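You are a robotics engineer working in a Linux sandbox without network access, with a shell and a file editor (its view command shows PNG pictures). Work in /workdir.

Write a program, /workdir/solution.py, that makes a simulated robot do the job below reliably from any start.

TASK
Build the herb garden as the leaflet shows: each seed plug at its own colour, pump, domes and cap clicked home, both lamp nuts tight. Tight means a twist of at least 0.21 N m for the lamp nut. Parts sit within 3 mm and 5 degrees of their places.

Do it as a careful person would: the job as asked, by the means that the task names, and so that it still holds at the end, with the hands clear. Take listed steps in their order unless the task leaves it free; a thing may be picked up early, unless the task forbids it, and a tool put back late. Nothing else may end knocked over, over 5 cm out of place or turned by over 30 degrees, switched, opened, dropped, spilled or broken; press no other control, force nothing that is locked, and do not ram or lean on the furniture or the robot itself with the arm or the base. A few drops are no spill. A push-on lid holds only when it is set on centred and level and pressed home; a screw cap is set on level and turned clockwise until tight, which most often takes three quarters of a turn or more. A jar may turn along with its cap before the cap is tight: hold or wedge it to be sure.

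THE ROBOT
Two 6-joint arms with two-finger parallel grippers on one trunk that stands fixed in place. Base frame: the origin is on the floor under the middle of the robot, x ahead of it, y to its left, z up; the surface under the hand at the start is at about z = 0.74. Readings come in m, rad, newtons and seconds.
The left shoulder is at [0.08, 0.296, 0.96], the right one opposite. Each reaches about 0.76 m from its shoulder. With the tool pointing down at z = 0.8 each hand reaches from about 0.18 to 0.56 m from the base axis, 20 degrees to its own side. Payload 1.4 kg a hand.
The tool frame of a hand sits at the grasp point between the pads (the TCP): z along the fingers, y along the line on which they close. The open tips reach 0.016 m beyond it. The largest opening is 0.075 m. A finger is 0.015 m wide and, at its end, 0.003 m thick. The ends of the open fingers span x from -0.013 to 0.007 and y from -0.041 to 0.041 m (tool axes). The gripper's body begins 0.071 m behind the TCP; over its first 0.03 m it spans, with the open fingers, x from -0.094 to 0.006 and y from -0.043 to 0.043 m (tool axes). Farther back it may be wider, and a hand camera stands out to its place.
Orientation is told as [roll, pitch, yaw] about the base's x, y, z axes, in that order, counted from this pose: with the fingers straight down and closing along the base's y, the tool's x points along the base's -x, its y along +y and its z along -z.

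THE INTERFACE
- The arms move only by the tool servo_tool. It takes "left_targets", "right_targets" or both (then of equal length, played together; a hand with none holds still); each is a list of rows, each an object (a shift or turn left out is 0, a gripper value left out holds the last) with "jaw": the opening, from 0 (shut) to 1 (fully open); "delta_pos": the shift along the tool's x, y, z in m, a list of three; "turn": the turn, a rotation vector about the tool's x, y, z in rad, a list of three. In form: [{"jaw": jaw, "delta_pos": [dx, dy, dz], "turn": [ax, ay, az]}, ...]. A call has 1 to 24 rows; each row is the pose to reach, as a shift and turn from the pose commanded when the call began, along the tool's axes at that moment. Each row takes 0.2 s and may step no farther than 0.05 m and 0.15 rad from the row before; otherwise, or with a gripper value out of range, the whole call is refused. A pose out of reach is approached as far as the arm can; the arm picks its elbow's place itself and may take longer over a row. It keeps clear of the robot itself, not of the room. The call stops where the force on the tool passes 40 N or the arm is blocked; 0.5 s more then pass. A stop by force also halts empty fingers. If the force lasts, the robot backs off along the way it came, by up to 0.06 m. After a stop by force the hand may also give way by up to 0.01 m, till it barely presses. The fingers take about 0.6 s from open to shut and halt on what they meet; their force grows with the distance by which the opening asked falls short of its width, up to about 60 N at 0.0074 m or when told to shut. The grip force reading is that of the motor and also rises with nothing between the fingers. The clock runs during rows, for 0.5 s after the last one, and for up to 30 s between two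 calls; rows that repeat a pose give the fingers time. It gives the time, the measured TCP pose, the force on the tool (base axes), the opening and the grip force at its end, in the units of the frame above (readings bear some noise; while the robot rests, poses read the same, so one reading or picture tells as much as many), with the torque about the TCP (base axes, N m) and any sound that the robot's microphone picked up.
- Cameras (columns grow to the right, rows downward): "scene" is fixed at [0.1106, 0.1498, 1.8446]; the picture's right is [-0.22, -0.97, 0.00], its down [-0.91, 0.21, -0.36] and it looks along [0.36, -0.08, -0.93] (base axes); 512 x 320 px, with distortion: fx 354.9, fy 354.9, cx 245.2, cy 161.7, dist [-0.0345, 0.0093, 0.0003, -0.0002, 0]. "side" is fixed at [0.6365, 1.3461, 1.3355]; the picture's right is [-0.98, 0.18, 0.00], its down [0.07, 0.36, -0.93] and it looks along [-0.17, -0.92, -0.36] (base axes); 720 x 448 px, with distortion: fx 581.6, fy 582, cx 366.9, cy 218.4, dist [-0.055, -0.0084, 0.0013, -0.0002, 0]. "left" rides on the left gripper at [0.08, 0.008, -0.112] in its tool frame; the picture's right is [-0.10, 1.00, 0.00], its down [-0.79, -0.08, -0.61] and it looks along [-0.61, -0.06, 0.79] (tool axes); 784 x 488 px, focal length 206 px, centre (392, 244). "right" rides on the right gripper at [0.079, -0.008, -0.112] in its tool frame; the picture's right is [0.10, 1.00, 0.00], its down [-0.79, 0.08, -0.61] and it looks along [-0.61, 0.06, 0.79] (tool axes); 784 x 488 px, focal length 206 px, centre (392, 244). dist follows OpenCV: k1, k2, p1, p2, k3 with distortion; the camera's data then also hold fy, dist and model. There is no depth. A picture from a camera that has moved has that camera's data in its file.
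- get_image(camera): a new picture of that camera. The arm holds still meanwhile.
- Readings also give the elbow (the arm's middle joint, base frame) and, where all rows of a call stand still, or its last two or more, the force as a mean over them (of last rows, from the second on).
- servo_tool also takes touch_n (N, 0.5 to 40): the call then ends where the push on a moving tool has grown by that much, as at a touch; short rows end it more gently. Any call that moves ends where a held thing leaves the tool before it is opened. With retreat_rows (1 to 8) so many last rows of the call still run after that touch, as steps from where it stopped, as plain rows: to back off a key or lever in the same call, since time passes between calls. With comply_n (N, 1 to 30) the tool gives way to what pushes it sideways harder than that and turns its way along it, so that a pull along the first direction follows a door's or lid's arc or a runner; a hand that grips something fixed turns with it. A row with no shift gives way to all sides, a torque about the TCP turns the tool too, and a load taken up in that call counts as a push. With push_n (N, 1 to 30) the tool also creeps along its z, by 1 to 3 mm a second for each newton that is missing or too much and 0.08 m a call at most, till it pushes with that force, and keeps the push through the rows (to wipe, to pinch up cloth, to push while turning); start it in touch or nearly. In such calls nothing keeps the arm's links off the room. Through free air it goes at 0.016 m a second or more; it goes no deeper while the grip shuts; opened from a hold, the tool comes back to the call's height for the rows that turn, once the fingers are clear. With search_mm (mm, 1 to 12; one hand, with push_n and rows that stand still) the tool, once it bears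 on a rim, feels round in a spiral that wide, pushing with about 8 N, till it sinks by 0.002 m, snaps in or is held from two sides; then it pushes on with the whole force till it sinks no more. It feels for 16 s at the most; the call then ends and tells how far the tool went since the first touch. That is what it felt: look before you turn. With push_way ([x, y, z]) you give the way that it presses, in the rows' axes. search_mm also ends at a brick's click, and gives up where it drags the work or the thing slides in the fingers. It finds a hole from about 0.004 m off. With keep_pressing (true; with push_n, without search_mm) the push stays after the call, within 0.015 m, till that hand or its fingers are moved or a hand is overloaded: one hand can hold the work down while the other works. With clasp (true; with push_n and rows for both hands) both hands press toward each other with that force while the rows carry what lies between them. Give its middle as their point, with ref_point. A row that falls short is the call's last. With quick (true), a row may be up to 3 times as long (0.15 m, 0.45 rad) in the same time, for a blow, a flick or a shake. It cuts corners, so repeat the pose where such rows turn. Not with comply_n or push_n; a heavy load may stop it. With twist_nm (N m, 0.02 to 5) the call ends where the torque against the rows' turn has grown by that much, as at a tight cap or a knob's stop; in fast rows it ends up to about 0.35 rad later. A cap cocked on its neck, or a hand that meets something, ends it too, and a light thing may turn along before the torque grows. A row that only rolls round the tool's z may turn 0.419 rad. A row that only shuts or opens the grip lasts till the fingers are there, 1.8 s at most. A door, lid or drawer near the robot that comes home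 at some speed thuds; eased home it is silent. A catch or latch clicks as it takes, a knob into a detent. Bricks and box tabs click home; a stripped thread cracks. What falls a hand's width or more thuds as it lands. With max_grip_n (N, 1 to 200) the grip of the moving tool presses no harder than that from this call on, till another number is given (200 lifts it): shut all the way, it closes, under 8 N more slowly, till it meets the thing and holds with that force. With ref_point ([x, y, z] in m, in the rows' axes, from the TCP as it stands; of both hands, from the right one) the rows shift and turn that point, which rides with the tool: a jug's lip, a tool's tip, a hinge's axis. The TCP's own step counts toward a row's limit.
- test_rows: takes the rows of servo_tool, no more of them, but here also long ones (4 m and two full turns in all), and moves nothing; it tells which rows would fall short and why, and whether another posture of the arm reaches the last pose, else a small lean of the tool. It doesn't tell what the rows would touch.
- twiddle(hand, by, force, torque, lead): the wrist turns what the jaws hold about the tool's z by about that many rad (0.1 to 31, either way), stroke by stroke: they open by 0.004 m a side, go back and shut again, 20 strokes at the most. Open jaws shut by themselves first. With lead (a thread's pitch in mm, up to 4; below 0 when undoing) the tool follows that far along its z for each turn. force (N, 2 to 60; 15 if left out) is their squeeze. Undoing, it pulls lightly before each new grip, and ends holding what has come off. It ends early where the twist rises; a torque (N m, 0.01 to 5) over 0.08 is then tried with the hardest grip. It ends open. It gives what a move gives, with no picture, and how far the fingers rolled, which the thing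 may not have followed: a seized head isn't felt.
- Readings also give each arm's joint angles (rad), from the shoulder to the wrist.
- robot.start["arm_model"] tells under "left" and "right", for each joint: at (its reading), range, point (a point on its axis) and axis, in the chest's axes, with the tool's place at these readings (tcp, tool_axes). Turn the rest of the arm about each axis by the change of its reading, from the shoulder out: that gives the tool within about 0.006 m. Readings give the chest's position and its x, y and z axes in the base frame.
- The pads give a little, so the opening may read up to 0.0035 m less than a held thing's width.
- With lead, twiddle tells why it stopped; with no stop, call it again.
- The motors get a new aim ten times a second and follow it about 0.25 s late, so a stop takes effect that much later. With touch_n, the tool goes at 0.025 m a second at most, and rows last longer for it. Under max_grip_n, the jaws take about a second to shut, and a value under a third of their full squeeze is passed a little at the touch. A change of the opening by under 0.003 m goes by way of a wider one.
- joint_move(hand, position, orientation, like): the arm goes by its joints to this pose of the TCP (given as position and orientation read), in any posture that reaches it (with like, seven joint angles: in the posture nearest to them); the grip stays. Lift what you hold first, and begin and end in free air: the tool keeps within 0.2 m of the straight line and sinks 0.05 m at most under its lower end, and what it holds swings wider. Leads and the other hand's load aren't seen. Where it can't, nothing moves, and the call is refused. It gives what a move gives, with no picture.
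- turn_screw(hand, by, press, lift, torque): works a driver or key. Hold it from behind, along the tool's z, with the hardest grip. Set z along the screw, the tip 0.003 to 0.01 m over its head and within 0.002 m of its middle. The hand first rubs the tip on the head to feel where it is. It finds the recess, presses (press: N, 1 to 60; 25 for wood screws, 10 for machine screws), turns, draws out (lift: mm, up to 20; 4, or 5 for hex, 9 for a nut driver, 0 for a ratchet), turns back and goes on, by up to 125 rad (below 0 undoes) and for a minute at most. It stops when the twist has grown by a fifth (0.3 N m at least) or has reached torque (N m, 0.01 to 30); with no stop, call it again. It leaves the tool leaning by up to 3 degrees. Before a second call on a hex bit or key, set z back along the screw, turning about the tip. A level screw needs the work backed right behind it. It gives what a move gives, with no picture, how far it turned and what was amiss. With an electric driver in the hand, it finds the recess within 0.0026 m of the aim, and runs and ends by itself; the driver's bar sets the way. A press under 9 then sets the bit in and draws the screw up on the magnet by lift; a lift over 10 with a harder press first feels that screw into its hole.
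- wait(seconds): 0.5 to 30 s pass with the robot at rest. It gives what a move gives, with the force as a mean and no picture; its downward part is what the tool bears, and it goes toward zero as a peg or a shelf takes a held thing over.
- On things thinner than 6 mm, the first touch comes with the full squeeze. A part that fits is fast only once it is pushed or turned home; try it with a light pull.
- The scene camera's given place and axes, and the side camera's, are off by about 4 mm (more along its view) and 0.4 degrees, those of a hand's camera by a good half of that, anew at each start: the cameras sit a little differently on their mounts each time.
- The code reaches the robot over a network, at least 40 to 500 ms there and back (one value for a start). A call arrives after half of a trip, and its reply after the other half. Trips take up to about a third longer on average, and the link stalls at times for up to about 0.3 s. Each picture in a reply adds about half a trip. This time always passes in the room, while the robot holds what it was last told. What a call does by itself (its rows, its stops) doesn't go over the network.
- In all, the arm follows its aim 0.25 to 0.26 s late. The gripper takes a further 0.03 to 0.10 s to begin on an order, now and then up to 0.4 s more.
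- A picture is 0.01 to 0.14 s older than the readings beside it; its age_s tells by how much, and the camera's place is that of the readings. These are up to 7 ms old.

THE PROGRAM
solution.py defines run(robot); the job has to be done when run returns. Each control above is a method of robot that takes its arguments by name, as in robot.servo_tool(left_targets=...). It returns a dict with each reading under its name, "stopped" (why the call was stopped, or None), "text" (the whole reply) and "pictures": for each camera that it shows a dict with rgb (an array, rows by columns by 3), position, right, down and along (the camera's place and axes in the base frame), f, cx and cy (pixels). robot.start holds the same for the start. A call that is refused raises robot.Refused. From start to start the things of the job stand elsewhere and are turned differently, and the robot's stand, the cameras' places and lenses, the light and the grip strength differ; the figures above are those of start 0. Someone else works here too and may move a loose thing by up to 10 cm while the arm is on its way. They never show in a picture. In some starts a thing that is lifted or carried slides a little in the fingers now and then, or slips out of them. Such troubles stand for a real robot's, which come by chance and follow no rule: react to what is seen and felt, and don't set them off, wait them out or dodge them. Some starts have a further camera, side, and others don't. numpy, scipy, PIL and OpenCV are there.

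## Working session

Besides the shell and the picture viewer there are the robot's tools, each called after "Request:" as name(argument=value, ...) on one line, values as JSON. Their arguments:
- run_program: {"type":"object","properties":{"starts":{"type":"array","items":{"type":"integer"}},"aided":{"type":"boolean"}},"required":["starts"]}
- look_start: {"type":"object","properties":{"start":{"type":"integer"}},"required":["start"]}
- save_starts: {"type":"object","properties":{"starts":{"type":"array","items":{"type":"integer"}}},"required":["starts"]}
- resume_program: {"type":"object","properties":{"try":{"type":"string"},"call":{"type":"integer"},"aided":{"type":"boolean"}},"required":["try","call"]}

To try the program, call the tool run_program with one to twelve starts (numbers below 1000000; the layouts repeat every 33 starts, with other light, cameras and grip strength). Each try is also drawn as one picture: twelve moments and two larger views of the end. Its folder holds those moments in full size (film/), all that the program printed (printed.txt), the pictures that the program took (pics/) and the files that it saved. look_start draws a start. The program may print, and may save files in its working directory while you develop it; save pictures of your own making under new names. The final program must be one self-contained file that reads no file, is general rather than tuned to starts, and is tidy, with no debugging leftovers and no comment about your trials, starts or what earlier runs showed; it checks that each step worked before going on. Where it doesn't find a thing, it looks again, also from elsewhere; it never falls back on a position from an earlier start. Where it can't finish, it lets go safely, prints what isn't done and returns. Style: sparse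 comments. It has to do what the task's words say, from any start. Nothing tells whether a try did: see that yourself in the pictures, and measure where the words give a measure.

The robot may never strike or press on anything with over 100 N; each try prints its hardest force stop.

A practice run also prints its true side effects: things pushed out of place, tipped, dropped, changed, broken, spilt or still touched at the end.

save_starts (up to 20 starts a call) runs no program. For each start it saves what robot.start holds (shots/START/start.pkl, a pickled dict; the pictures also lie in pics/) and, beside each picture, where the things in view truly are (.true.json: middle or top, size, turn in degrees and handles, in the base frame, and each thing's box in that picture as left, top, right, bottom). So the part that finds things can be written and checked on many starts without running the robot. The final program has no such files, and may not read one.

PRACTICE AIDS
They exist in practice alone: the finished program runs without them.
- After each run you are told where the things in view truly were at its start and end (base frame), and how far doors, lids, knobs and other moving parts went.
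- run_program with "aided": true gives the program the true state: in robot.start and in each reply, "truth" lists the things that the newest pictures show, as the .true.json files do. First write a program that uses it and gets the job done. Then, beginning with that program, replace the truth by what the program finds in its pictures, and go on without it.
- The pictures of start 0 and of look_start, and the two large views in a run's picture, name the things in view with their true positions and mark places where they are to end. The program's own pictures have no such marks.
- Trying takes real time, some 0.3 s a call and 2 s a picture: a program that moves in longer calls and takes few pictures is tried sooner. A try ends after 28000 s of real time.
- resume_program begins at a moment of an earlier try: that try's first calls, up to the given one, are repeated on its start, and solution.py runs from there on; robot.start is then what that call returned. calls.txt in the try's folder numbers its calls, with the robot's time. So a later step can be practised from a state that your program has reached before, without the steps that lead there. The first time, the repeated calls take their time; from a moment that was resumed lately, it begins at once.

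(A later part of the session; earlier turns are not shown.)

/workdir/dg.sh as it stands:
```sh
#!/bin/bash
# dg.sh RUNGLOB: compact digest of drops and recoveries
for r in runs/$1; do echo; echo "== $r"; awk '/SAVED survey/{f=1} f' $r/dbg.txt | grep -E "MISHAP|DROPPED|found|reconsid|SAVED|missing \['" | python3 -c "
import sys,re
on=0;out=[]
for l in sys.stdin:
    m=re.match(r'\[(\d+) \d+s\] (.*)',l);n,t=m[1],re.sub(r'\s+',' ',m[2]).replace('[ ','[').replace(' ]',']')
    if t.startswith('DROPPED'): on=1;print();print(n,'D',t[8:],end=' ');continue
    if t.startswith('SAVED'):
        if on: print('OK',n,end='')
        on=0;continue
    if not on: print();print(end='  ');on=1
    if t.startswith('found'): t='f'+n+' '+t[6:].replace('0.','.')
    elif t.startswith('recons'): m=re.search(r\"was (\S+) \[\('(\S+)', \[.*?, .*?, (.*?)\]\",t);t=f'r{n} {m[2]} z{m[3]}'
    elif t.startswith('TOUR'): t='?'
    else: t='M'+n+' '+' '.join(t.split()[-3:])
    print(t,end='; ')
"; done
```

Request:
run_program(starts=[384,385,386,387,388,389,390,392,393,394,395,424])

```text
start 384: the program ran to its end; ended at 1471 s after 869 calls; force stops 0; side effects: none; picture: runs/049_start384/film.png
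truly, at the start (base frame, m): garden tank middle [0.538, -0.018, 0.775], turned -100.0 degrees; pod deck middle [0.436, 0.263, 0.751], turned 0.0 degrees; pod basket middle [0.293, 0.404, 0.764], turned -65.0 degrees; basil seed plug middle [0.304, -0.333, 0.77], turned 102.0 degrees; pod basket middle [0.568, 0.461, 0.764], turned 97.0 degrees; thyme seed plug middle [0.633, -0.319, 0.77], turned 98.0 degrees; pod basket middle [0.45, 0.432, 0.764], turned 58.0 degrees; dill seed plug middle [0.6, -0.207, 0.752], turned -145.0 degrees; pod basket middle [0.638, 0.274, 0.764], turned 111.0 degrees; chive seed plug middle [0.315, -0.283, 0.776], turned 32.0 degrees; lamp bar middle [0.315, -0.028, 0.748], turned -90.0 degrees; lamp post middle [0.415, -0.484, 0.835], turned -82.0 degrees; lamp post middle [0.499, -0.472, 0.835], turned -82.0 degrees; water pump middle [0.405, 0.168, 0.758], turned -113.0 degrees; pod dome middle [0.314, -0.46, 0.758], turned -158.0 degrees; pod dome middle [0.364, -0.392, 0.758], turned -52.0 degrees
truly, at the end (base frame, m): garden tank middle [0.44, 0.008, 0.775], turned -89.0 degrees; pod deck middle [0.439, 0.008, 0.813], turned -89.0 degrees; pod basket middle [0.438, 0.066, 0.795], turned -118.0 degrees; basil seed plug middle [0.436, 0.126, 0.805], turned -158.0 degrees; pod basket middle [0.44, -0.111, 0.795], turned -38.0 degrees; thyme seed plug middle [0.437, 0.066, 0.805], turned 147.0 degrees; pod basket middle [0.437, 0.126, 0.795], turned -10.0 degrees; dill seed plug middle [0.439, -0.049, 0.805], turned -104.0 degrees; pod basket middle [0.439, -0.05, 0.795], turned 71.0 degrees; chive seed plug middle [0.439, -0.111, 0.805], turned 61.0 degrees; lamp bar middle [0.44, 0.008, 0.938], turned -90.0 degrees;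 lamp post middle [0.442, -0.158, 0.867], turned -92.0 degrees; lamp post middle [0.438, 0.174, 0.867], turned -1.0 degrees; water pump middle [0.44, 0.008, 0.766], turned -89.0 degrees; pod dome middle [0.44, -0.111, 0.829], turned -78.0 degrees; pod dome middle [0.438, 0.066, 0.829], turned 4.0 degrees

start 385: the program ran to its end; ended at 1388 s after 868 calls; force stops 0; side effects: none; picture: runs/049_start385/film.png
truly, at the start (base frame, m): garden tank middle [0.585, -0.045, 0.775], turned 89.0 degrees; pod deck middle [0.431, 0.259, 0.751], turned -1.0 degrees; pod basket middle [0.556, 0.424, 0.764], turned 4.0 degrees; basil seed plug middle [0.395, -0.156, 0.77], turned -27.0 degrees; pod basket middle [0.27, 0.437, 0.764], turned 165.0 degrees; thyme seed plug middle [0.48, -0.325, 0.776], turned -90.0 degrees; pod basket middle [0.463, 0.147, 0.764], turned 138.0 degrees; dill seed plug middle [0.405, -0.26, 0.77], turned 54.0 degrees; pod basket middle [0.429, 0.411, 0.764], turned 56.0 degrees; chive seed plug middle [0.258, -0.312, 0.77], turned 77.0 degrees; lamp bar middle [0.297, -0.088, 0.748], turned -89.0 degrees; lamp post middle [0.507, -0.534, 0.835], turned -59.0 degrees; lamp post middle [0.579, -0.49, 0.835], turned -59.0 degrees; water pump middle [0.475, 0.041, 0.758], turned -64.0 degrees; pod dome middle [0.308, -0.479, 0.758], turned 1.0 degrees; pod dome middle [0.403, -0.433, 0.758], turned -163.0 degrees
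truly, at the end (base frame, m): garden tank middle [0.425, -0.006, 0.775], turned 90.0 degrees; pod deck middle [0.424, -0.007, 0.813], turned 90.0 degrees; pod basket middle [0.424, 0.051, 0.795], turned -50.0 degrees; basil seed plug middle [0.424, -0.123, 0.805], turned -31.0 degrees; pod basket middle [0.424, 0.111, 0.795], turned 97.0 degrees; thyme seed plug middle [0.422, -0.065, 0.805], turned -70.0 degrees; pod basket middle [0.424, -0.124, 0.795], turned 145.0 degrees; dill seed plug middle [0.423, 0.051, 0.805], turned 94.0 degrees; pod basket middle [0.423, -0.065, 0.795], turned -13.0 degrees; chive seed plug middle [0.424, 0.112, 0.805], turned 50.0 degrees; lamp bar middle [0.425, -0.007, 0.938], turned -91.0 degrees; lamp post middle [0.426, 0.16, 0.867], turned 87.0 degrees; lamp post middle [0.424, -0.173, 0.867], turned -3.0 degrees; water pump middle [0.425, -0.006, 0.766], turned -90.0 degrees; pod dome middle [0.424, 0.111, 0.829], turned 101.0 degrees; pod dome middle [0.423, -0.065, 0.829], turned -112.0 degrees

start 386: the program ran to its end; ended at 1554 s after 756 calls; force stops 0; side effects: none; picture: runs/049_start386/film.png
truly, at the start (base frame, m): garden tank middle [0.527, -0.023, 0.775], turned -88.0 degrees; pod deck middle [0.44, 0.303, 0.751], turned -171.0 degrees; pod basket middle [0.492, 0.495, 0.764], turned 57.0 degrees; basil seed plug middle [0.389, -0.189, 0.77], turned 176.0 degrees; pod basket middle [0.394, 0.452, 0.764], turned 87.0 degrees; thyme seed plug middle [0.461, -0.27, 0.776], turned -93.0 degrees; pod basket middle [0.634, 0.425, 0.764], turned 142.0 degrees; dill seed plug middle [0.683, -0.215, 0.77], turned -53.0 degrees; pod basket middle [0.637, 0.155, 0.764], turned 141.0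 degrees; chive seed plug middle [0.341, -0.263, 0.776], turned -93.0 degrees; lamp bar middle [0.304, -0.029, 0.748], turned -91.0 degrees; lamp post middle [0.526, -0.433, 0.835], turned -95.0 degrees; lamp post middle [0.61, -0.44, 0.835], turned -95.0 degrees; water pump middle [0.391, 0.142, 0.758], turned 153.0 degrees; pod dome middle [0.434, -0.432, 0.758], turned 4.0 degrees; pod dome middle [0.385, -0.344, 0.758], turned -87.0 degrees
truly, at the end (base frame, m): garden tank middle [0.446, 0.004, 0.775], turned -90.0 degrees; pod deck middle [0.445, 0.004, 0.813], turned -90.0 degrees; pod basket middle [0.444, -0.114, 0.795], turned -15.0 degrees; basil seed plug middle [0.443, 0.123, 0.805], turned -156.0 degrees; pod basket middle [0.444, 0.062, 0.795], turned 26.0 degrees; thyme seed plug middle [0.443, 0.061, 0.805], turned -53.0 degrees; pod basket middle [0.444, -0.055, 0.795], turned 96.0 degrees; dill seed plug middle [0.443, -0.056, 0.805], turned -24.0 degrees; pod basket middle [0.444, 0.122, 0.795], turned 119.0 degrees; chive seed plug middle [0.444, -0.114, 0.805], turned -77.0 degrees; lamp bar middle [0.444, 0.003, 0.938], turned -90.0 degrees; lamp post middle [0.446, 0.17, 0.867], turned -3.0 degrees; lamp post middle [0.445, -0.162, 0.867], turned -93.0 degrees; water pump middle [0.446, 0.004, 0.766], turned -90.0 degrees; pod dome middle [0.444, -0.114, 0.829], turned 124.0 degrees; pod dome middle [0.444, 0.122, 0.829], turned -8.0 degrees

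start 387: the program ran to its end; ended at 1578 s after 871 calls; force stops 0; side effects: none; picture: runs/049_start387/film.png
truly, at the start (base frame, m): garden tank middle [0.593, 0.089, 0.775], turned -92.0 degrees; pod deck middle [0.488, 0.353, 0.751], turned 4.0 degrees; pod basket middle [0.317, 0.475, 0.764], turned -99.0 degrees; basil seed plug middle [0.454, -0.092, 0.77], turned 151.0 degrees; pod basket middle [0.551, 0.508, 0.764], turned -44.0 degrees; thyme seed plug middle [0.507, -0.141, 0.77], turned 167.0 degrees; pod basket middle [0.448, 0.469, 0.764], turned 131.0 degrees; dill seed plug middle [0.695, -0.196, 0.77], turned 84.0 degrees; pod basket middle [0.452, 0.578, 0.764], turned -39.0 degrees; chive seed plug middle [0.397, -0.173, 0.776], turned -92.0 degrees; lamp bar middle [0.337, 0.06, 0.748], turned 87.0 degrees; lamp post middle [0.528, -0.358, 0.835], turned -104.0 degrees; lamp post middle [0.609, -0.379, 0.835], turned -104.0 degrees; water pump middle [0.433, 0.215, 0.758], turned -126.0 degrees; pod dome middle [0.384, -0.323, 0.758], turned -169.0 degrees; pod dome middle [0.457, -0.253, 0.758], turned -84.0 degrees
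truly, at the end (base frame, m): garden tank middle [0.46, 0.045, 0.775], turned -92.0 degrees; pod deck middle [0.459, 0.044, 0.813], turned -92.0 degrees; pod basket middle [0.461, 0.102, 0.795], turned -170.0 degrees; basil seed plug middle [0.462, 0.163, 0.805], turned 157.0 degrees; pod basket middle [0.457, -0.014, 0.795], turned -103.0 degrees; thyme seed plug middle [0.46, 0.102, 0.805], turned -148.0 degrees; pod basket middle [0.463, 0.162, 0.795], turned 56.0 degrees; dill seed plug middle [0.456, -0.015, 0.805], turned 111.0 degrees; pod basket middle [0.455, -0.075, 0.795], turned -116.0 degrees; chive seed plug middle [0.454, -0.075, 0.805], turned -95.0 degrees; lamp bar middle [0.461, 0.046, 0.938], turned 88.0 degrees; lamp post middle [0.466, 0.211, 0.867], turned -4.0 degrees; lamp post middle [0.454, -0.121, 0.868], turned -95.0 degrees; water pump middle [0.46, 0.045, 0.766], turned -92.0 degrees; pod dome middle [0.457, -0.014, 0.829], turned -142.0 degrees; pod dome middle [0.463, 0.162, 0.829], turned -19.0 degrees

start 388: the program ran to its end; ended at 1503 s after 951 calls; force stops 0; side effects: none; picture: runs/049_start388/film.png
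truly, at the start (base frame, m): garden tank middle [0.594, -0.048, 0.775], turned -92.0 degrees; pod deck middle [0.748, 0.304, 0.751], turned 2.0 degrees; pod basket middle [0.562, 0.302, 0.764], turned 177.0 degrees; basil seed plug middle [0.357, -0.247, 0.77], turned 15.0 degrees; pod basket middle [0.574, 0.412, 0.764], turned 51.0 degrees; thyme seed plug middle [0.53, -0.325, 0.776], turned -90.0 degrees; pod basket middle [0.414, 0.238, 0.764], turned -17.0 degrees; dill seed plug middle [0.511, -0.267, 0.77], turned -55.0 degrees; pod basket middle [0.468, 0.361, 0.764], turned -2.0 degrees; chive seed plug middle [0.309, -0.315, 0.77], turned 75.0 degrees; lamp bar middle [0.342, -0.029, 0.748], turned -93.0 degrees; lamp post middle [0.515, -0.515, 0.835], turned -79.0 degrees; lamp post middle [0.598, -0.499, 0.835], turned -79.0 degrees; water pump middle [0.455, 0.033, 0.758], turned 83.0 degrees; pod dome middle [0.39, -0.433, 0.758], turned 150.0 degrees; pod dome middle [0.484, -0.406, 0.758], turned -36.0 degrees
truly, at the end (base frame, m): garden tank middle [0.459, 0.008, 0.775], turned -93.0 degrees; pod deck middle [0.458, 0.007, 0.813], turned -93.0 degrees; pod basket middle [0.452, -0.111, 0.795], turned 139.0 degrees; basil seed plug middle [0.462, 0.126, 0.805], turned 38.0 degrees; pod basket middle [0.454, -0.051, 0.795], turned -14.0 degrees; thyme seed plug middle [0.459, 0.065, 0.805], turned -50.0 degrees; pod basket middle [0.462, 0.126, 0.795], turned -67.0 degrees; dill seed plug middle [0.454, -0.051, 0.805], turned -28.0 degrees; pod basket middle [0.46, 0.065, 0.795], turned -45.0 degrees; chive seed plug middle [0.452, -0.11, 0.805], turned 91.0 degrees; lamp bar middle [0.458, 0.007, 0.938], turned -92.0 degrees; lamp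 post middle [0.451, -0.158, 0.868], turned -95.0 degrees; lamp post middle [0.466, 0.174, 0.868], turned -4.0 degrees; water pump middle [0.459, 0.008, 0.766], turned 87.0 degrees; pod dome middle [0.454, -0.051, 0.829], turned -153.0 degrees; pod dome middle [0.46, 0.065, 0.829], turned 22.0 degrees

start 389: the program ran to its end; ended at 1264 s after 775 calls; force stops 0; side effects: none; picture: runs/049_start389/film.png
truly, at the start (base frame, m): garden tank middle [0.526, -0.044, 0.775], turned -90.0 degrees; pod deck middle [0.494, 0.32, 0.751], turned 1.0 degrees; pod basket middle [0.352, 0.507, 0.764], turned -54.0 degrees; basil seed plug middle [0.406, -0.294, 0.776], turned -91.0 degrees; pod basket middle [0.495, 0.194, 0.764], turned -91.0 degrees; thyme seed plug middle [0.466, -0.295, 0.776], turned -91.0 degrees; pod basket middle [0.635, 0.139, 0.764], turned -85.0 degrees; dill seed plug middle [0.628, -0.259, 0.77], turned 176.0 degrees; pod basket middle [0.59, 0.499, 0.764], turned 73.0 degrees; chive seed plug middle [0.407, -0.211, 0.77], turned -16.0 degrees; lamp bar middle [0.285, -0.035, 0.748], turned -90.0 degrees; lamp post middle [0.497, -0.453, 0.835], turned -95.0 degrees; lamp post middle [0.58, -0.46, 0.835], turned -95.0 degrees; water pump middle [0.382, 0.196, 0.758], turned -116.0 degrees; pod dome middle [0.397, -0.425, 0.758], turned 45.0 degrees; pod dome middle [0.472, -0.382, 0.758], turned -71.0 degrees
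truly, at the end (base frame, m): garden tank middle [0.419, -0.006, 0.775], turned -90.0 degrees; pod deck middle [0.418, -0.007, 0.813], turned -90.0 degrees; pod basket middle [0.416, -0.065, 0.795], turned -121.0 degrees; basil seed plug middle [0.417, 0.111, 0.805], turned -42.0 degrees; pod basket middle [0.418, 0.111, 0.795], turned -123.0 degrees; thyme seed plug middle [0.417, 0.05, 0.805], turned -53.0 degrees; pod basket middle [0.418, 0.05, 0.795], turned -107.0 degrees; dill seed plug middle [0.417, -0.065, 0.805], turned -153.0 degrees; pod basket middle [0.416, -0.125, 0.795], turned 16.0 degrees; chive seed plug middle [0.416, -0.125, 0.805], turned -24.0 degrees; lamp bar middle [0.418, -0.005, 0.938], turned -90.0 degrees; lamp post middle [0.42, 0.16, 0.867], turned -3.0 degrees; lamp post middle [0.418, -0.172, 0.867], turned -93.0 degrees; water pump middle [0.419, -0.006, 0.766], turned -91.0 degrees; pod dome middle [0.416, -0.065, 0.829], turned 155.0 degrees; pod dome middle [0.418, 0.111, 0.829], turned 18.0 degrees

start 390: the program ran to its end; ended at 1494 s after 904 calls; force stops 0; side effects: none; picture: runs/049_start390/film.png
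truly, at the start (base frame, m): garden tank middle [0.635, -0.08, 0.775], turned 86.0 degrees; pod deck middle [0.546, 0.243, 0.751], turned 3.0 degrees; pod basket middle [0.388, 0.375, 0.764], turned -113.0 degrees; basil seed plug middle [0.427, -0.171, 0.77], turned -63.0 degrees; pod basket middle [0.465, 0.124, 0.764], turned 1.0 degrees; thyme seed plug middle [0.53, -0.325, 0.776], turned -90.0 degrees; pod basket middle [0.313, 0.376, 0.764], turned 105.0 degrees; dill seed plug middle [0.649, -0.323, 0.776], turned 73.0 degrees; pod basket middle [0.526, 0.415, 0.764], turned 25.0 degrees; chive seed plug middle [0.41, -0.222, 0.77], turned -35.0 degrees; lamp bar middle [0.34, -0.099, 0.748], turned -90.0 degrees; lamp post middle [0.503, -0.51, 0.835], turned -83.0 degrees; lamp post middle [0.586, -0.5, 0.835], turned -83.0 degrees; water pump middle [0.456, 0.028, 0.758], turned -126.0 degrees; pod dome middle [0.422, -0.463, 0.758], turned 88.0 degrees; pod dome middle [0.375, -0.393, 0.758], turned -179.0 degrees
truly, at the end (base frame, m): garden tank middle [0.466, -0.018, 0.775], turned 91.0 degrees; pod deck middle [0.465, -0.019, 0.813], turned 91.0 degrees; pod basket middle [0.465, -0.078, 0.795], turned 178.0 degrees; basil seed plug middle [0.466, -0.138, 0.805], turned -72.0 degrees; pod basket middle [0.467, -0.138, 0.795], turned -17.0 degrees; thyme seed plug middle [0.466, -0.079, 0.805], turned -47.0 degrees; pod basket middle [0.463, 0.039, 0.795], turned 58.0 degrees; dill seed plug middle [0.463, 0.04, 0.805], turned 103.0 degrees; pod basket middle [0.463, 0.1, 0.795], turned 9.0 degrees; chive seed plug middle [0.462, 0.1, 0.805], turned 12.0 degrees; lamp bar middle [0.466, -0.018, 0.938], turned -89.0 degrees; lamp post middle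 [0.468, -0.184, 0.867], turned -92.0 degrees; lamp post middle [0.464, 0.147, 0.867], turned 1.0 degrees; water pump middle [0.466, -0.018, 0.766], turned -89.0 degrees; pod dome middle [0.463, 0.1, 0.829], turned -142.0 degrees; pod dome middle [0.467, -0.138, 0.829], turned -160.0 degrees

start 392: the program ran to its end; ended at 1264 s after 783 calls; force stops 0; side effects: none; picture: runs/049_start392/film.png
truly, at the start (base frame, m): garden tank middle [0.513, 0.014, 0.775], turned -91.0 degrees; pod deck middle [0.508, 0.351, 0.751], turned -21.0 degrees; pod basket middle [0.298, 0.534, 0.764], turned -166.0 degrees; basil seed plug middle [0.42, -0.225, 0.776], turned -90.0 degrees; pod basket middle [0.466, 0.562, 0.764], turned 65.0 degrees; thyme seed plug middle [0.48, -0.225, 0.776], turned -90.0 degrees; pod basket middle [0.593, 0.542, 0.764], turned 140.0 degrees; dill seed plug middle [0.54, -0.225, 0.776], turned -90.0 degrees; pod basket middle [0.632, 0.068, 0.764], turned -152.0 degrees; chive seed plug middle [0.26, -0.251, 0.77], turned -29.0 degrees; lamp bar middle [0.287, 0.044, 0.748], turned -91.0 degrees; lamp post middle [0.535, -0.423, 0.835], turned -64.0 degrees; lamp post middle [0.61, -0.386, 0.835], turned -64.0 degrees; water pump middle [0.36, 0.182, 0.758], turned -107.0 degrees; pod dome middle [0.306, -0.343, 0.758], turned -85.0 degrees; pod dome middle [0.375, -0.305, 0.758], turned 54.0 degrees
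truly, at the end (base frame, m): garden tank middle [0.416, 0.004, 0.775], turned -88.0 degrees; pod deck middle [0.415, 0.003, 0.813], turned -88.0 degrees; pod basket middle [0.413, 0.061, 0.795], turned 95.0 degrees; basil seed plug middle [0.409, 0.12, 0.805], turned -47.0 degrees; pod basket middle [0.417, -0.055, 0.795], turned -8.0 degrees; thyme seed plug middle [0.414, 0.06, 0.805], turned -46.0 degrees; pod basket middle [0.42, -0.115, 0.795], turned 84.0 degrees; dill seed plug middle [0.416, -0.054, 0.805], turned -69.0 degrees; pod basket middle [0.409, 0.121, 0.795], turned -157.0 degrees; chive seed plug middle [0.42, -0.115, 0.805], turned -17.0 degrees; lamp bar middle [0.414, 0.004, 0.938], turned -88.0 degrees; lamp post middle [0.423, -0.162, 0.868], turned -90.0 degrees; lamp post middle [0.409, 0.17, 0.867], turned 0.0 degrees; water pump middle [0.416, 0.004, 0.766], turned 92.0 degrees; pod dome middle [0.42, -0.115, 0.829], turned -43.0 degrees; pod dome middle [0.409, 0.121, 0.829], turned 136.0 degrees

start 393: the program ran to its end; ended at 777 s after 413 calls; force stops 0; side effects: none; picture: runs/049_start393/film.png
truly, at the start (base frame, m): garden tank middle [0.506, 0.0, 0.775], turned -91.0 degrees; pod deck middle [0.46, 0.259, 0.751], turned 2.0 degrees; pod basket middle [0.528, 0.511, 0.764], turned -69.0 degrees; basil seed plug middle [0.443, -0.234, 0.77], turned -28.0 degrees; pod basket middle [0.639, 0.051, 0.764], turned -50.0 degrees; thyme seed plug middle [0.495, -0.277, 0.776], turned -91.0 degrees; pod basket middle [0.341, 0.36, 0.764], turned 156.0 degrees; dill seed plug middle [0.555, -0.277, 0.776], turned -91.0 degrees; pod basket middle [0.633, 0.384, 0.764], turned -10.0 degrees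; chive seed plug middle [0.265, -0.277, 0.77], turned -69.0 degrees; lamp bar middle [0.305, -0.002, 0.748], turned -88.0 degrees; lamp post middle [0.509, -0.461, 0.835], turned -75.0 degrees; lamp post middle [0.59, -0.439, 0.835], turned -75.0 degrees; water pump middle [0.377, 0.144, 0.758], turned -176.0 degrees; pod dome middle [0.4, -0.489, 0.758], turned 18.0 degrees; pod dome middle [0.316, -0.344, 0.758], turned 76.0 degrees
truly, at the end (base frame, m): garden tank middle [0.44, 0.003, 0.775], turned -90.0 degrees; pod deck middle [0.464, 0.261, 0.751], turned 2.0 degrees; pod basket middle [0.528, 0.511, 0.764], turned -69.0 degrees; basil seed plug middle [0.443, -0.234, 0.77], turned -28.0 degrees; pod basket middle [0.639, 0.051, 0.764], turned -50.0 degrees; thyme seed plug middle [0.495, -0.277, 0.776], turned -91.0 degrees; pod basket middle [0.341, 0.36, 0.764], turned 156.0 degrees; dill seed plug middle [0.555, -0.277, 0.776], turned -91.0 degrees; pod basket middle [0.633, 0.384, 0.764], turned -10.0 degrees; chive seed plug middle [0.265, -0.277, 0.77], turned -69.0 degrees; lamp bar middle [0.305, -0.002, 0.748], turned -88.0 degrees; lamp post middle [0.509, -0.461, 0.835], turned -75.0 degrees; lamp post middle [0.59, -0.439, 0.835], turned -75.0 degrees; water pump middle [0.412, 0.001, 0.768], turned -28.0 degrees; pod dome middle [0.4, -0.489, 0.758], turned 18.0 degrees; pod dome middle [0.316, -0.344, 0.758], turned 76.0 degrees
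Stopped: no pump is to be found. Not done: pump, deck, basil basket, thyme basket, dill basket, chive basket, basil plug, thyme plug, dill plug, chive plug, basil dome, thyme dome, dill dome, chive dome, cap, post 1, post 2, lamp bar, nut 1, nut 2, nuts tight

start 394: the program ran to its end; ended at 1411 s after 799 calls; force stops 0; side effects: none; picture: runs/049_start394/film.png
truly, at the start (base frame, m): garden tank middle [0.555, -0.053, 0.775], turned 95.0 degrees; pod deck middle [0.452, 0.217, 0.751], turned -2.0 degrees; pod basket middle [0.359, 0.33, 0.764], turned 128.0 degrees; basil seed plug middle [0.365, -0.247, 0.77], turned -73.0 degrees; pod basket middle [0.462, 0.415, 0.764], turned -77.0 degrees; thyme seed plug middle [0.497, -0.365, 0.77], turned 76.0 degrees; pod basket middle [0.288, 0.315, 0.764], turned -3.0 degrees; dill seed plug middle [0.54, -0.325, 0.776], turned -90.0 degrees; pod basket middle [0.6, 0.422, 0.764], turned -117.0 degrees; chive seed plug middle [0.259, -0.412, 0.77], turned -157.0 degrees; lamp bar middle [0.289, -0.069, 0.748], turned -90.0 degrees; lamp post middle [0.442, -0.508, 0.835], turned -81.0 degrees; lamp post middle [0.525, -0.495, 0.835], turned -81.0 degrees; water pump middle [0.367, 0.106, 0.758], turned -150.0 degrees; pod dome middle [0.342, -0.488, 0.758], turned 90.0 degrees; pod dome middle [0.374, -0.405, 0.758], turned -94.0 degrees
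truly, at the end (base frame, m): garden tank middle [0.423, -0.031, 0.775], turned 93.0 degrees; pod deck middle [0.423, -0.032, 0.813], turned 93.0 degrees; pod basket middle [0.428, -0.15, 0.795], turned 85.0 degrees; basil seed plug middle [0.428, -0.15, 0.805], turned -54.0 degrees; pod basket middle [0.419, 0.026, 0.795], turned -118.0 degrees; thyme seed plug middle [0.424, -0.09, 0.805], turned 119.0 degrees; pod basket middle [0.425, -0.089, 0.795], turned 11.0 degrees; dill seed plug middle [0.418, 0.026, 0.805], turned -16.0 degrees; pod basket middle [0.416, 0.085, 0.795], turned -164.0 degrees; chive seed plug middle [0.415, 0.085, 0.805], turned -118.0 degrees; lamp bar middle [0.423, -0.031, 0.938], turned -87.0 degrees; lamp post middle [0.432, -0.197, 0.868], turned -89.0 degrees; lamp post middle [0.414, 0.135, 0.867], turned 0.0 degrees; water pump middle [0.423, -0.031, 0.766], turned -87.0 degrees; pod dome middle [0.416, 0.085, 0.829], turned -168.0 degrees; pod dome middle [0.428, -0.15, 0.829], turned -60.0 degrees

start 395: the program ran to its end; ended at 1194 s after 741 calls; force stops 0; side effects: none; picture: runs/049_start395/film.png
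truly, at the start (base frame, m): garden tank middle [0.518, 0.057, 0.775], turned -90.0 degrees; pod deck middle [0.447, 0.382, 0.751], turned -4.0 degrees; pod basket middle [0.313, 0.525, 0.764], turned 71.0 degrees; basil seed plug middle [0.373, -0.165, 0.77], turned -133.0 degrees; pod basket middle [0.431, 0.526, 0.764], turned 174.0 degrees; thyme seed plug middle [0.646, -0.071, 0.77], turned 93.0 degrees; pod basket middle [0.636, 0.196, 0.764], turned 107.0 degrees; dill seed plug middle [0.592, -0.23, 0.776], turned 164.0 degrees; pod basket middle [0.641, 0.406, 0.764], turned -144.0 degrees; chive seed plug middle [0.307, -0.226, 0.776], turned 66.0 degrees; lamp bar middle [0.293, 0.013, 0.748], turned -93.0 degrees; lamp post middle [0.407, -0.398, 0.835], turned -108.0 degrees; lamp post middle [0.487, -0.425, 0.835], turned -108.0 degrees; water pump middle [0.386, 0.197, 0.758], turned -78.0 degrees; pod dome middle [0.311, -0.301, 0.758], turned -79.0 degrees; pod dome middle [0.4, -0.3, 0.758], turned -122.0 degrees
truly, at the end (base frame, m): garden tank middle [0.425, 0.016, 0.775], turned -92.0 degrees; pod deck middle [0.424, 0.017, 0.813], turned -92.0 degrees; pod basket middle [0.421, -0.102, 0.795], turned -28.0 degrees; basil seed plug middle [0.426, 0.136, 0.805], turned -76.0 degrees; pod basket middle [0.421, -0.041, 0.795], turned 99.0 degrees; thyme seed plug middle [0.425, 0.075, 0.805], turned 120.0 degrees; pod basket middle [0.426, 0.135, 0.795], turned 83.0 degrees; dill seed plug middle [0.421, -0.041, 0.805], turned -167.0 degrees; pod basket middle [0.425, 0.074, 0.795], turned 175.0 degrees; chive seed plug middle [0.421, -0.102, 0.805], turned 64.0 degrees; lamp bar middle [0.424, 0.015, 0.938], turned -92.0 degrees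; lamp post middle [0.429, 0.182, 0.867], turned -5.0 degrees; lamp post middle [0.419, -0.149, 0.867], turned -93.0 degrees; water pump middle [0.425, 0.016, 0.766], turned -91.0 degrees; pod dome middle [0.421, -0.041, 0.829], turned -21.0 degrees; pod dome middle [0.426, 0.135, 0.829], turned -33.0 degrees

start 424: the program ran to its end; ended at 1601 s after 958 calls; force stops 0; side effects: none; picture: runs/049_start424/film.png
truly, at the start (base frame, m): garden tank middle [0.552, 0.079, 0.775], turned -94.0 degrees; pod deck middle [0.501, 0.356, 0.751], turned 2.0 degrees; pod basket middle [0.352, 0.514, 0.764], turned -117.0 degrees; basil seed plug middle [0.537, -0.156, 0.776], turned -90.0 degrees; pod basket middle [0.445, 0.549, 0.764], turned -11.0 degrees; thyme seed plug middle [0.597, -0.156, 0.776], turned -90.0 degrees; pod basket middle [0.613, 0.49, 0.764], turned -157.0 degrees; dill seed plug middle [0.638, -0.25, 0.77], turned 22.0 degrees; pod basket middle [0.518, 0.611, 0.764], turned -35.0 degrees; chive seed plug middle [0.373, -0.211, 0.77], turned -1.0 degrees; lamp bar middle [0.353, 0.097, 0.748], turned -90.0 degrees; lamp post middle [0.456, -0.351, 0.835], turned -76.0 degrees; lamp post middle [0.538, -0.331, 0.835], turned -76.0 degrees; water pump middle [0.428, 0.201, 0.758], turned 60.0 degrees; pod dome middle [0.37, -0.307, 0.758], turned 132.0 degrees; pod dome middle [0.468, -0.232, 0.758], turned -65.0 degrees
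truly, at the end (base frame, m): garden tank middle [0.482, 0.068, 0.775], turned -90.0 degrees; pod deck middle [0.481, 0.067, 0.813], turned -90.0 degrees; pod basket middle [0.481, 0.125, 0.795], turned 176.0 degrees; basil seed plug middle [0.481, 0.185, 0.805], turned -60.0 degrees; pod basket middle [0.481, 0.008, 0.795], turned -70.0 degrees; thyme seed plug middle [0.481, 0.125, 0.805], turned -61.0 degrees; pod basket middle [0.48, 0.185, 0.795], turned 164.0 degrees; dill seed plug middle [0.481, 0.009, 0.805], turned 63.0 degrees; pod basket middle [0.48, -0.051, 0.795], turned -102.0 degrees; chive seed plug middle [0.479, -0.051, 0.805], turned 20.0 degrees; lamp bar middle [0.482, 0.069, 0.938], turned -90.0 degrees; lamp post middle [0.482, -0.098, 0.867], turned -93.0 degrees; lamp post middle [0.482, 0.234, 0.867], turned -3.0 degrees; water pump middle [0.482, 0.068, 0.766], turned -90.0 degrees; pod dome middle [0.481, 0.008, 0.829], turned 143.0 degrees; pod dome middle [0.48, 0.185, 0.829], turned 6.0 degrees
```

```bash
cd /workdir && timeout 60 ./dg.sh "049_*" | grep -v '^$' | cut -c1-400; grep -v "look\|>>" runs/049_start393/dbg.txt | awk '/SAVED tank/{p=1} p' | cut -c1-260 | head -70
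```

```text
== runs/049_start384
  M38 it was seen; f62 cap [.431 -.006 .74] .71 0; r69 0.70 z1.0; OK 120
  M193 on the basket; f217 basket [.647 .271 .74] .48 0; r225 0.48 z1.0; OK 243
  M279 on the basket; f303 basket [.647 .52 .74] .57 0; r306 0.71 z1.0; OK 322
== runs/049_start385
  M40 it was seen; f64 basket [.416 .067 .74] .55 1; r72 0.52 z1.0; OK 143
== runs/049_start386
== runs/049_start387
  M101 it was seen; f125 nut [.392 -.016 .741] .61 0; r133 0.71 z1.0; OK 146
  M539 for the arm; OK 578
== runs/049_start388
  M26 it was seen; f50 pump [.428 .121 .74] .72 0; r57 0.71 z1.0; OK 100
  M257 on the basket; f281 basket [.561 .307 .74] .45 1; r289 0.53 z1.0; OK 307
== runs/049_start389
== runs/049_start390
  M44 to be found; ?; ?; f110 tank [.636 -.085 .741] .66 1; OK 204
== runs/049_start392
  M26 it was seen; f50 pump [.384 .125 .74] .67 0; r57 0.66 z1.0; OK 110
  M130 move was stopped; f155 pump [.288 .071 .756] .60 0; r162 0.74 z1.0; OK 188
== runs/049_start393
  M134 with its place; M137 it should be; f164 pump [.451 .227 .743] .42 1; r172 0.24 z1.0; M172 to be found; f196 pump [.469 .23 .742] .38 3; r204 0.32 z0.1; M206 it was seen; f230 pump [.451 .242 .758] .33 95; r238 0.24 z-0.0; M238 to be found; f262 pump [.47 .23 .742] .35 4; r270 0.29 z0.1; M278 on the pump; f302 pump [.421 .014 .764] .26 89; r309 0.60 z-0.1; M309 where it is; f333 pump [.465 .
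== runs/049_start394
  M258 its way down; OK 273
  M330 move was stopped; M331 move was stopped; f356 chive [.336 -.386 .74] .56 0; r363 0.57 z1.0; OK 387
== runs/049_start395
  M296 its way down; OK 313
== runs/049_start424
  M628 out of reach; f653 bar [.36 .089 .74] .73 1; OK 694
[90 160s] SAVED tank within reach
[90 160s]   in seat [-122.046 -145.443    8.586] [0.02  0.028]
[90 160s] pick pump right lean 10 cost 0.0 [0.296 0.123 0.756]
[93 168s]   approach [ 2.666 -4.157 -2.465]
[94 170s]   approach [ 0.491 -1.698 -2.402]
[95 171s]   approach [ 0.121 -0.724 -0.645]
[96 172s] gripped pump [-0.30000000000000165] spare 26
[98 174s]   in hand [ 0.1   -0.049 -1.346 -0.126  0.954  0.043]
[101 179s]   approach [ 2.324 -0.401  2.539]
[101 179s]   line up  [3.464 0.788] turn -0.26 tilt [-0.414  0.112] height 4.4
[102 181s]   sunk 7.5
[103 183s]   approach [ 0.698 -0.925 -0.356]
[104 183s]   line up seen [2.973 0.848] turn -0.28 tilt [-0.155 -0.03 ] height 7.2
[105 185s]   line up  [-1.51  0.56] turn -0.07 tilt [ 0.072 -0.838] height 7.2
[106 187s]   line up  [-0.557 -0.144] turn -0.11 tilt [ 0.28 -0.6 ] height 7.2
[107 187s]   line up seen [ 0.142 -0.957] turn -0.21 tilt [ 0.221 -0.515] height 6.9
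[108 189s]   line up  [-0.424 -1.076] turn -0.31 tilt [-0.101 -0.868] height 5.5
[109 190s]   line up  [0.475 2.225] turn -0.12 tilt [-0.569 -0.509] height 5.2
[110 192s]   line up  [0.934 2.685] turn -0.21 tilt [-0.904 -0.616] height 5.3
[111 194s]   line up  [0.257 1.754] turn -0.22 tilt [-0.716 -0.764] height 5.3
[112 195s]   line up  [-0.276  1.072] turn -0.14 tilt [-0.517 -0.834] height 5.4
[113 197s]   line up  [-0.703  0.736] turn -0.14 tilt [-0.446 -0.928] height 5.4
[114 199s]   line up  [-0.808  0.814] turn -0.12 tilt [-0.449 -0.938] height 5.4
[115 200s]   line up  [-0.607  0.56 ] turn -0.13 tilt [-0.366 -0.869] height 5.4
[116 200s]     sought pump 0.55 0.73 [ 1.869 -0.375 -6.047 -0.136 -1.262 -0.2  ]
[116 200s]   line up seen [-3.664 -2.551] turn 0.25 tilt [ 0.938 -1.108] height -0.4
[117 202s]   line up  [-4.051 -2.067] turn 0.23 tilt [ 0.88  -1.214] height 0.8
[118 204s]   line up  [-3.823 -2.27 ] turn 0.23 tilt [ 0.903 -1.187] height 0.8
[119 205s]   line up  [-3.564 -2.596] turn 0.14 tilt [ 0.811 -1.276] height 0.9
[120 207s]   line up  [-3.823 -2.235] turn 0.20 tilt [ 0.884 -1.328] height 1.6
[121 208s]   line up  [-3.604 -2.525] turn 0.16 tilt [ 0.89  -1.333] height 1.6
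[122 210s]   line up  [-3.914 -2.482] turn 0.19 tilt [ 0.921 -1.37 ] height 1.8
[123 211s]   line up  [-3.781 -2.6  ] turn 0.17 tilt [ 0.922 -1.369] height 1.9
[124 212s]   line up  [-3.887 -2.507] turn 0.18 tilt [ 0.928 -1.377] height 1.9
[125 214s]   line up  [-3.962 -2.678] turn 0.18 tilt [ 1.007 -1.467] height 2.3
[126 216s]   line up  [ 1.939 -0.976] turn 0.11 tilt [ 0.751 -0.082] height 1.4
[127 217s]   line up  [ 2.198 -0.176] turn 0.13 tilt [ 0.611 -0.093] height 2.3
[128 219s]   line up  [-1.636 -0.782] turn 0.19 tilt [ 0.593 -0.923] height 1.0
[129 220s]   line up  [-1.513 -0.443] turn 0.19 tilt [ 0.546 -0.936] height 1.5
[130 222s]   line up  [-1.51  -0.443] turn 0.19 tilt [ 0.554 -0.941] height 1.5
[131 223s]   line up  [-1.474 -0.517] turn 0.18 tilt [ 0.562 -0.947] height 1.6
[132 223s]   line up seen [-1.582 -1.07 ] turn 0.24 tilt [ 0.822 -0.734] height 1.5
[133 225s]   line up  [-1.924 -0.483] turn 0.31 tilt [ 0.836 -0.774] height 1.9
[134 226s] MISHAP in hand a part cannot be lined up with its place
[137 229s] MISHAP pump the pump is not where it should be
[139 231s]     resynced left None
[140 232s]     resynced right None
[164 265s] in its seat? 0.08608911781217816
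[164 265s] found pump [0.451 0.227 0.743] 0.42 1
[164 265s] TOUR missing []
[172 296s]   in seat [-229.262    7.157   -2.976] [0.026 0.018]
[172 296s] reconsidered pump was 0.17 [('0.24', [0.0, 0.0, 1.0]), ('0.23', [1.0, 0.0, -0.0]), ('0.25', [0.0, 0.1, -1.0]), ('0.25', [-0.0, -1.0, 0.0]), ('0.21', [-0.0, 1.0, -0.0]), ('0.23', [-0.0, 0.1, -1.0])]
[172 296s] MISHAP pump no pump is to be found
[196 332s] in its seat? 0.09831476084745892
[196 332s] found pump [0.469 0.23  0.742] 0.38 3
[196 332s] TOUR missing []
[204 362s]   in seat [-232.661   23.652   -2.993] [0.048 0.004]
[204 362s] reconsidered pump was 0.20 [('0.32', [1.0, 0.1, 0.1]), ('0.32', [1.0, 0.1, 0.1]), ('0.31', [1.0, 0.0, 0.0]), ('0.30', [0.1, 1.0, 0.0]), ('0.29', [-0.0, 1.0, -0.1]), ('0.28', [-0.0, 1.0, 0.0])]
[204 362s]   in seat [-228.787   22.991   -5.374] [-3.693 56.977]
[204 362s] stretch [-0.002  0.01   0.019] [-0.133  0.789  1.575  0.876  0.166  1.756]
[204 362s] pick pump left lean None cost 2.5 [0.45  0.226 0.758]
[206 366s] MISHAP pump the pump is not where it was seen
[230 398s]     sought pump 0.55 0.61 [ 5.71  -2.383 -1.952  7.194 -1.777 -2.193]
[230 398s] gone pump
[230 398s] in its seat? 0.08983669520569433
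[230 398s] found pump [0.451 0.242 0.758] 0.33 95
[230 398s] TOUR missing []
[238 430s]   in seat [-227.113    5.504   -4.817] [57.212  3.1  ]
[238 430s] reconsidered pump was 0.17 [('0.24', [-0.0, 1.0, -0.0]), ('0.24', [-0.0, 1.0, -0.0]), ('0.21', [0.0, 0.0, 1.0]), ('0.24', [-0.0, 1.0, -0.0]), ('0.24', [-0.0, -1.0, -0.0]), ('0.25', [0.0, 0.1, -1.0])]
[238 430s] MISHAP pump no pump is to be foundTraceback (most recent call last):
  File "<string>", line 5, in <module>
    m=re.match(r'\[(\d+) \d+s\] (.*)',l);n,t=m[1],re.sub(r'\s+',' ',m[2]).replace('[ ','[').replace(' ]',']')
                                             ~^^^
TypeError: 'NoneType' object is not subscriptable
```

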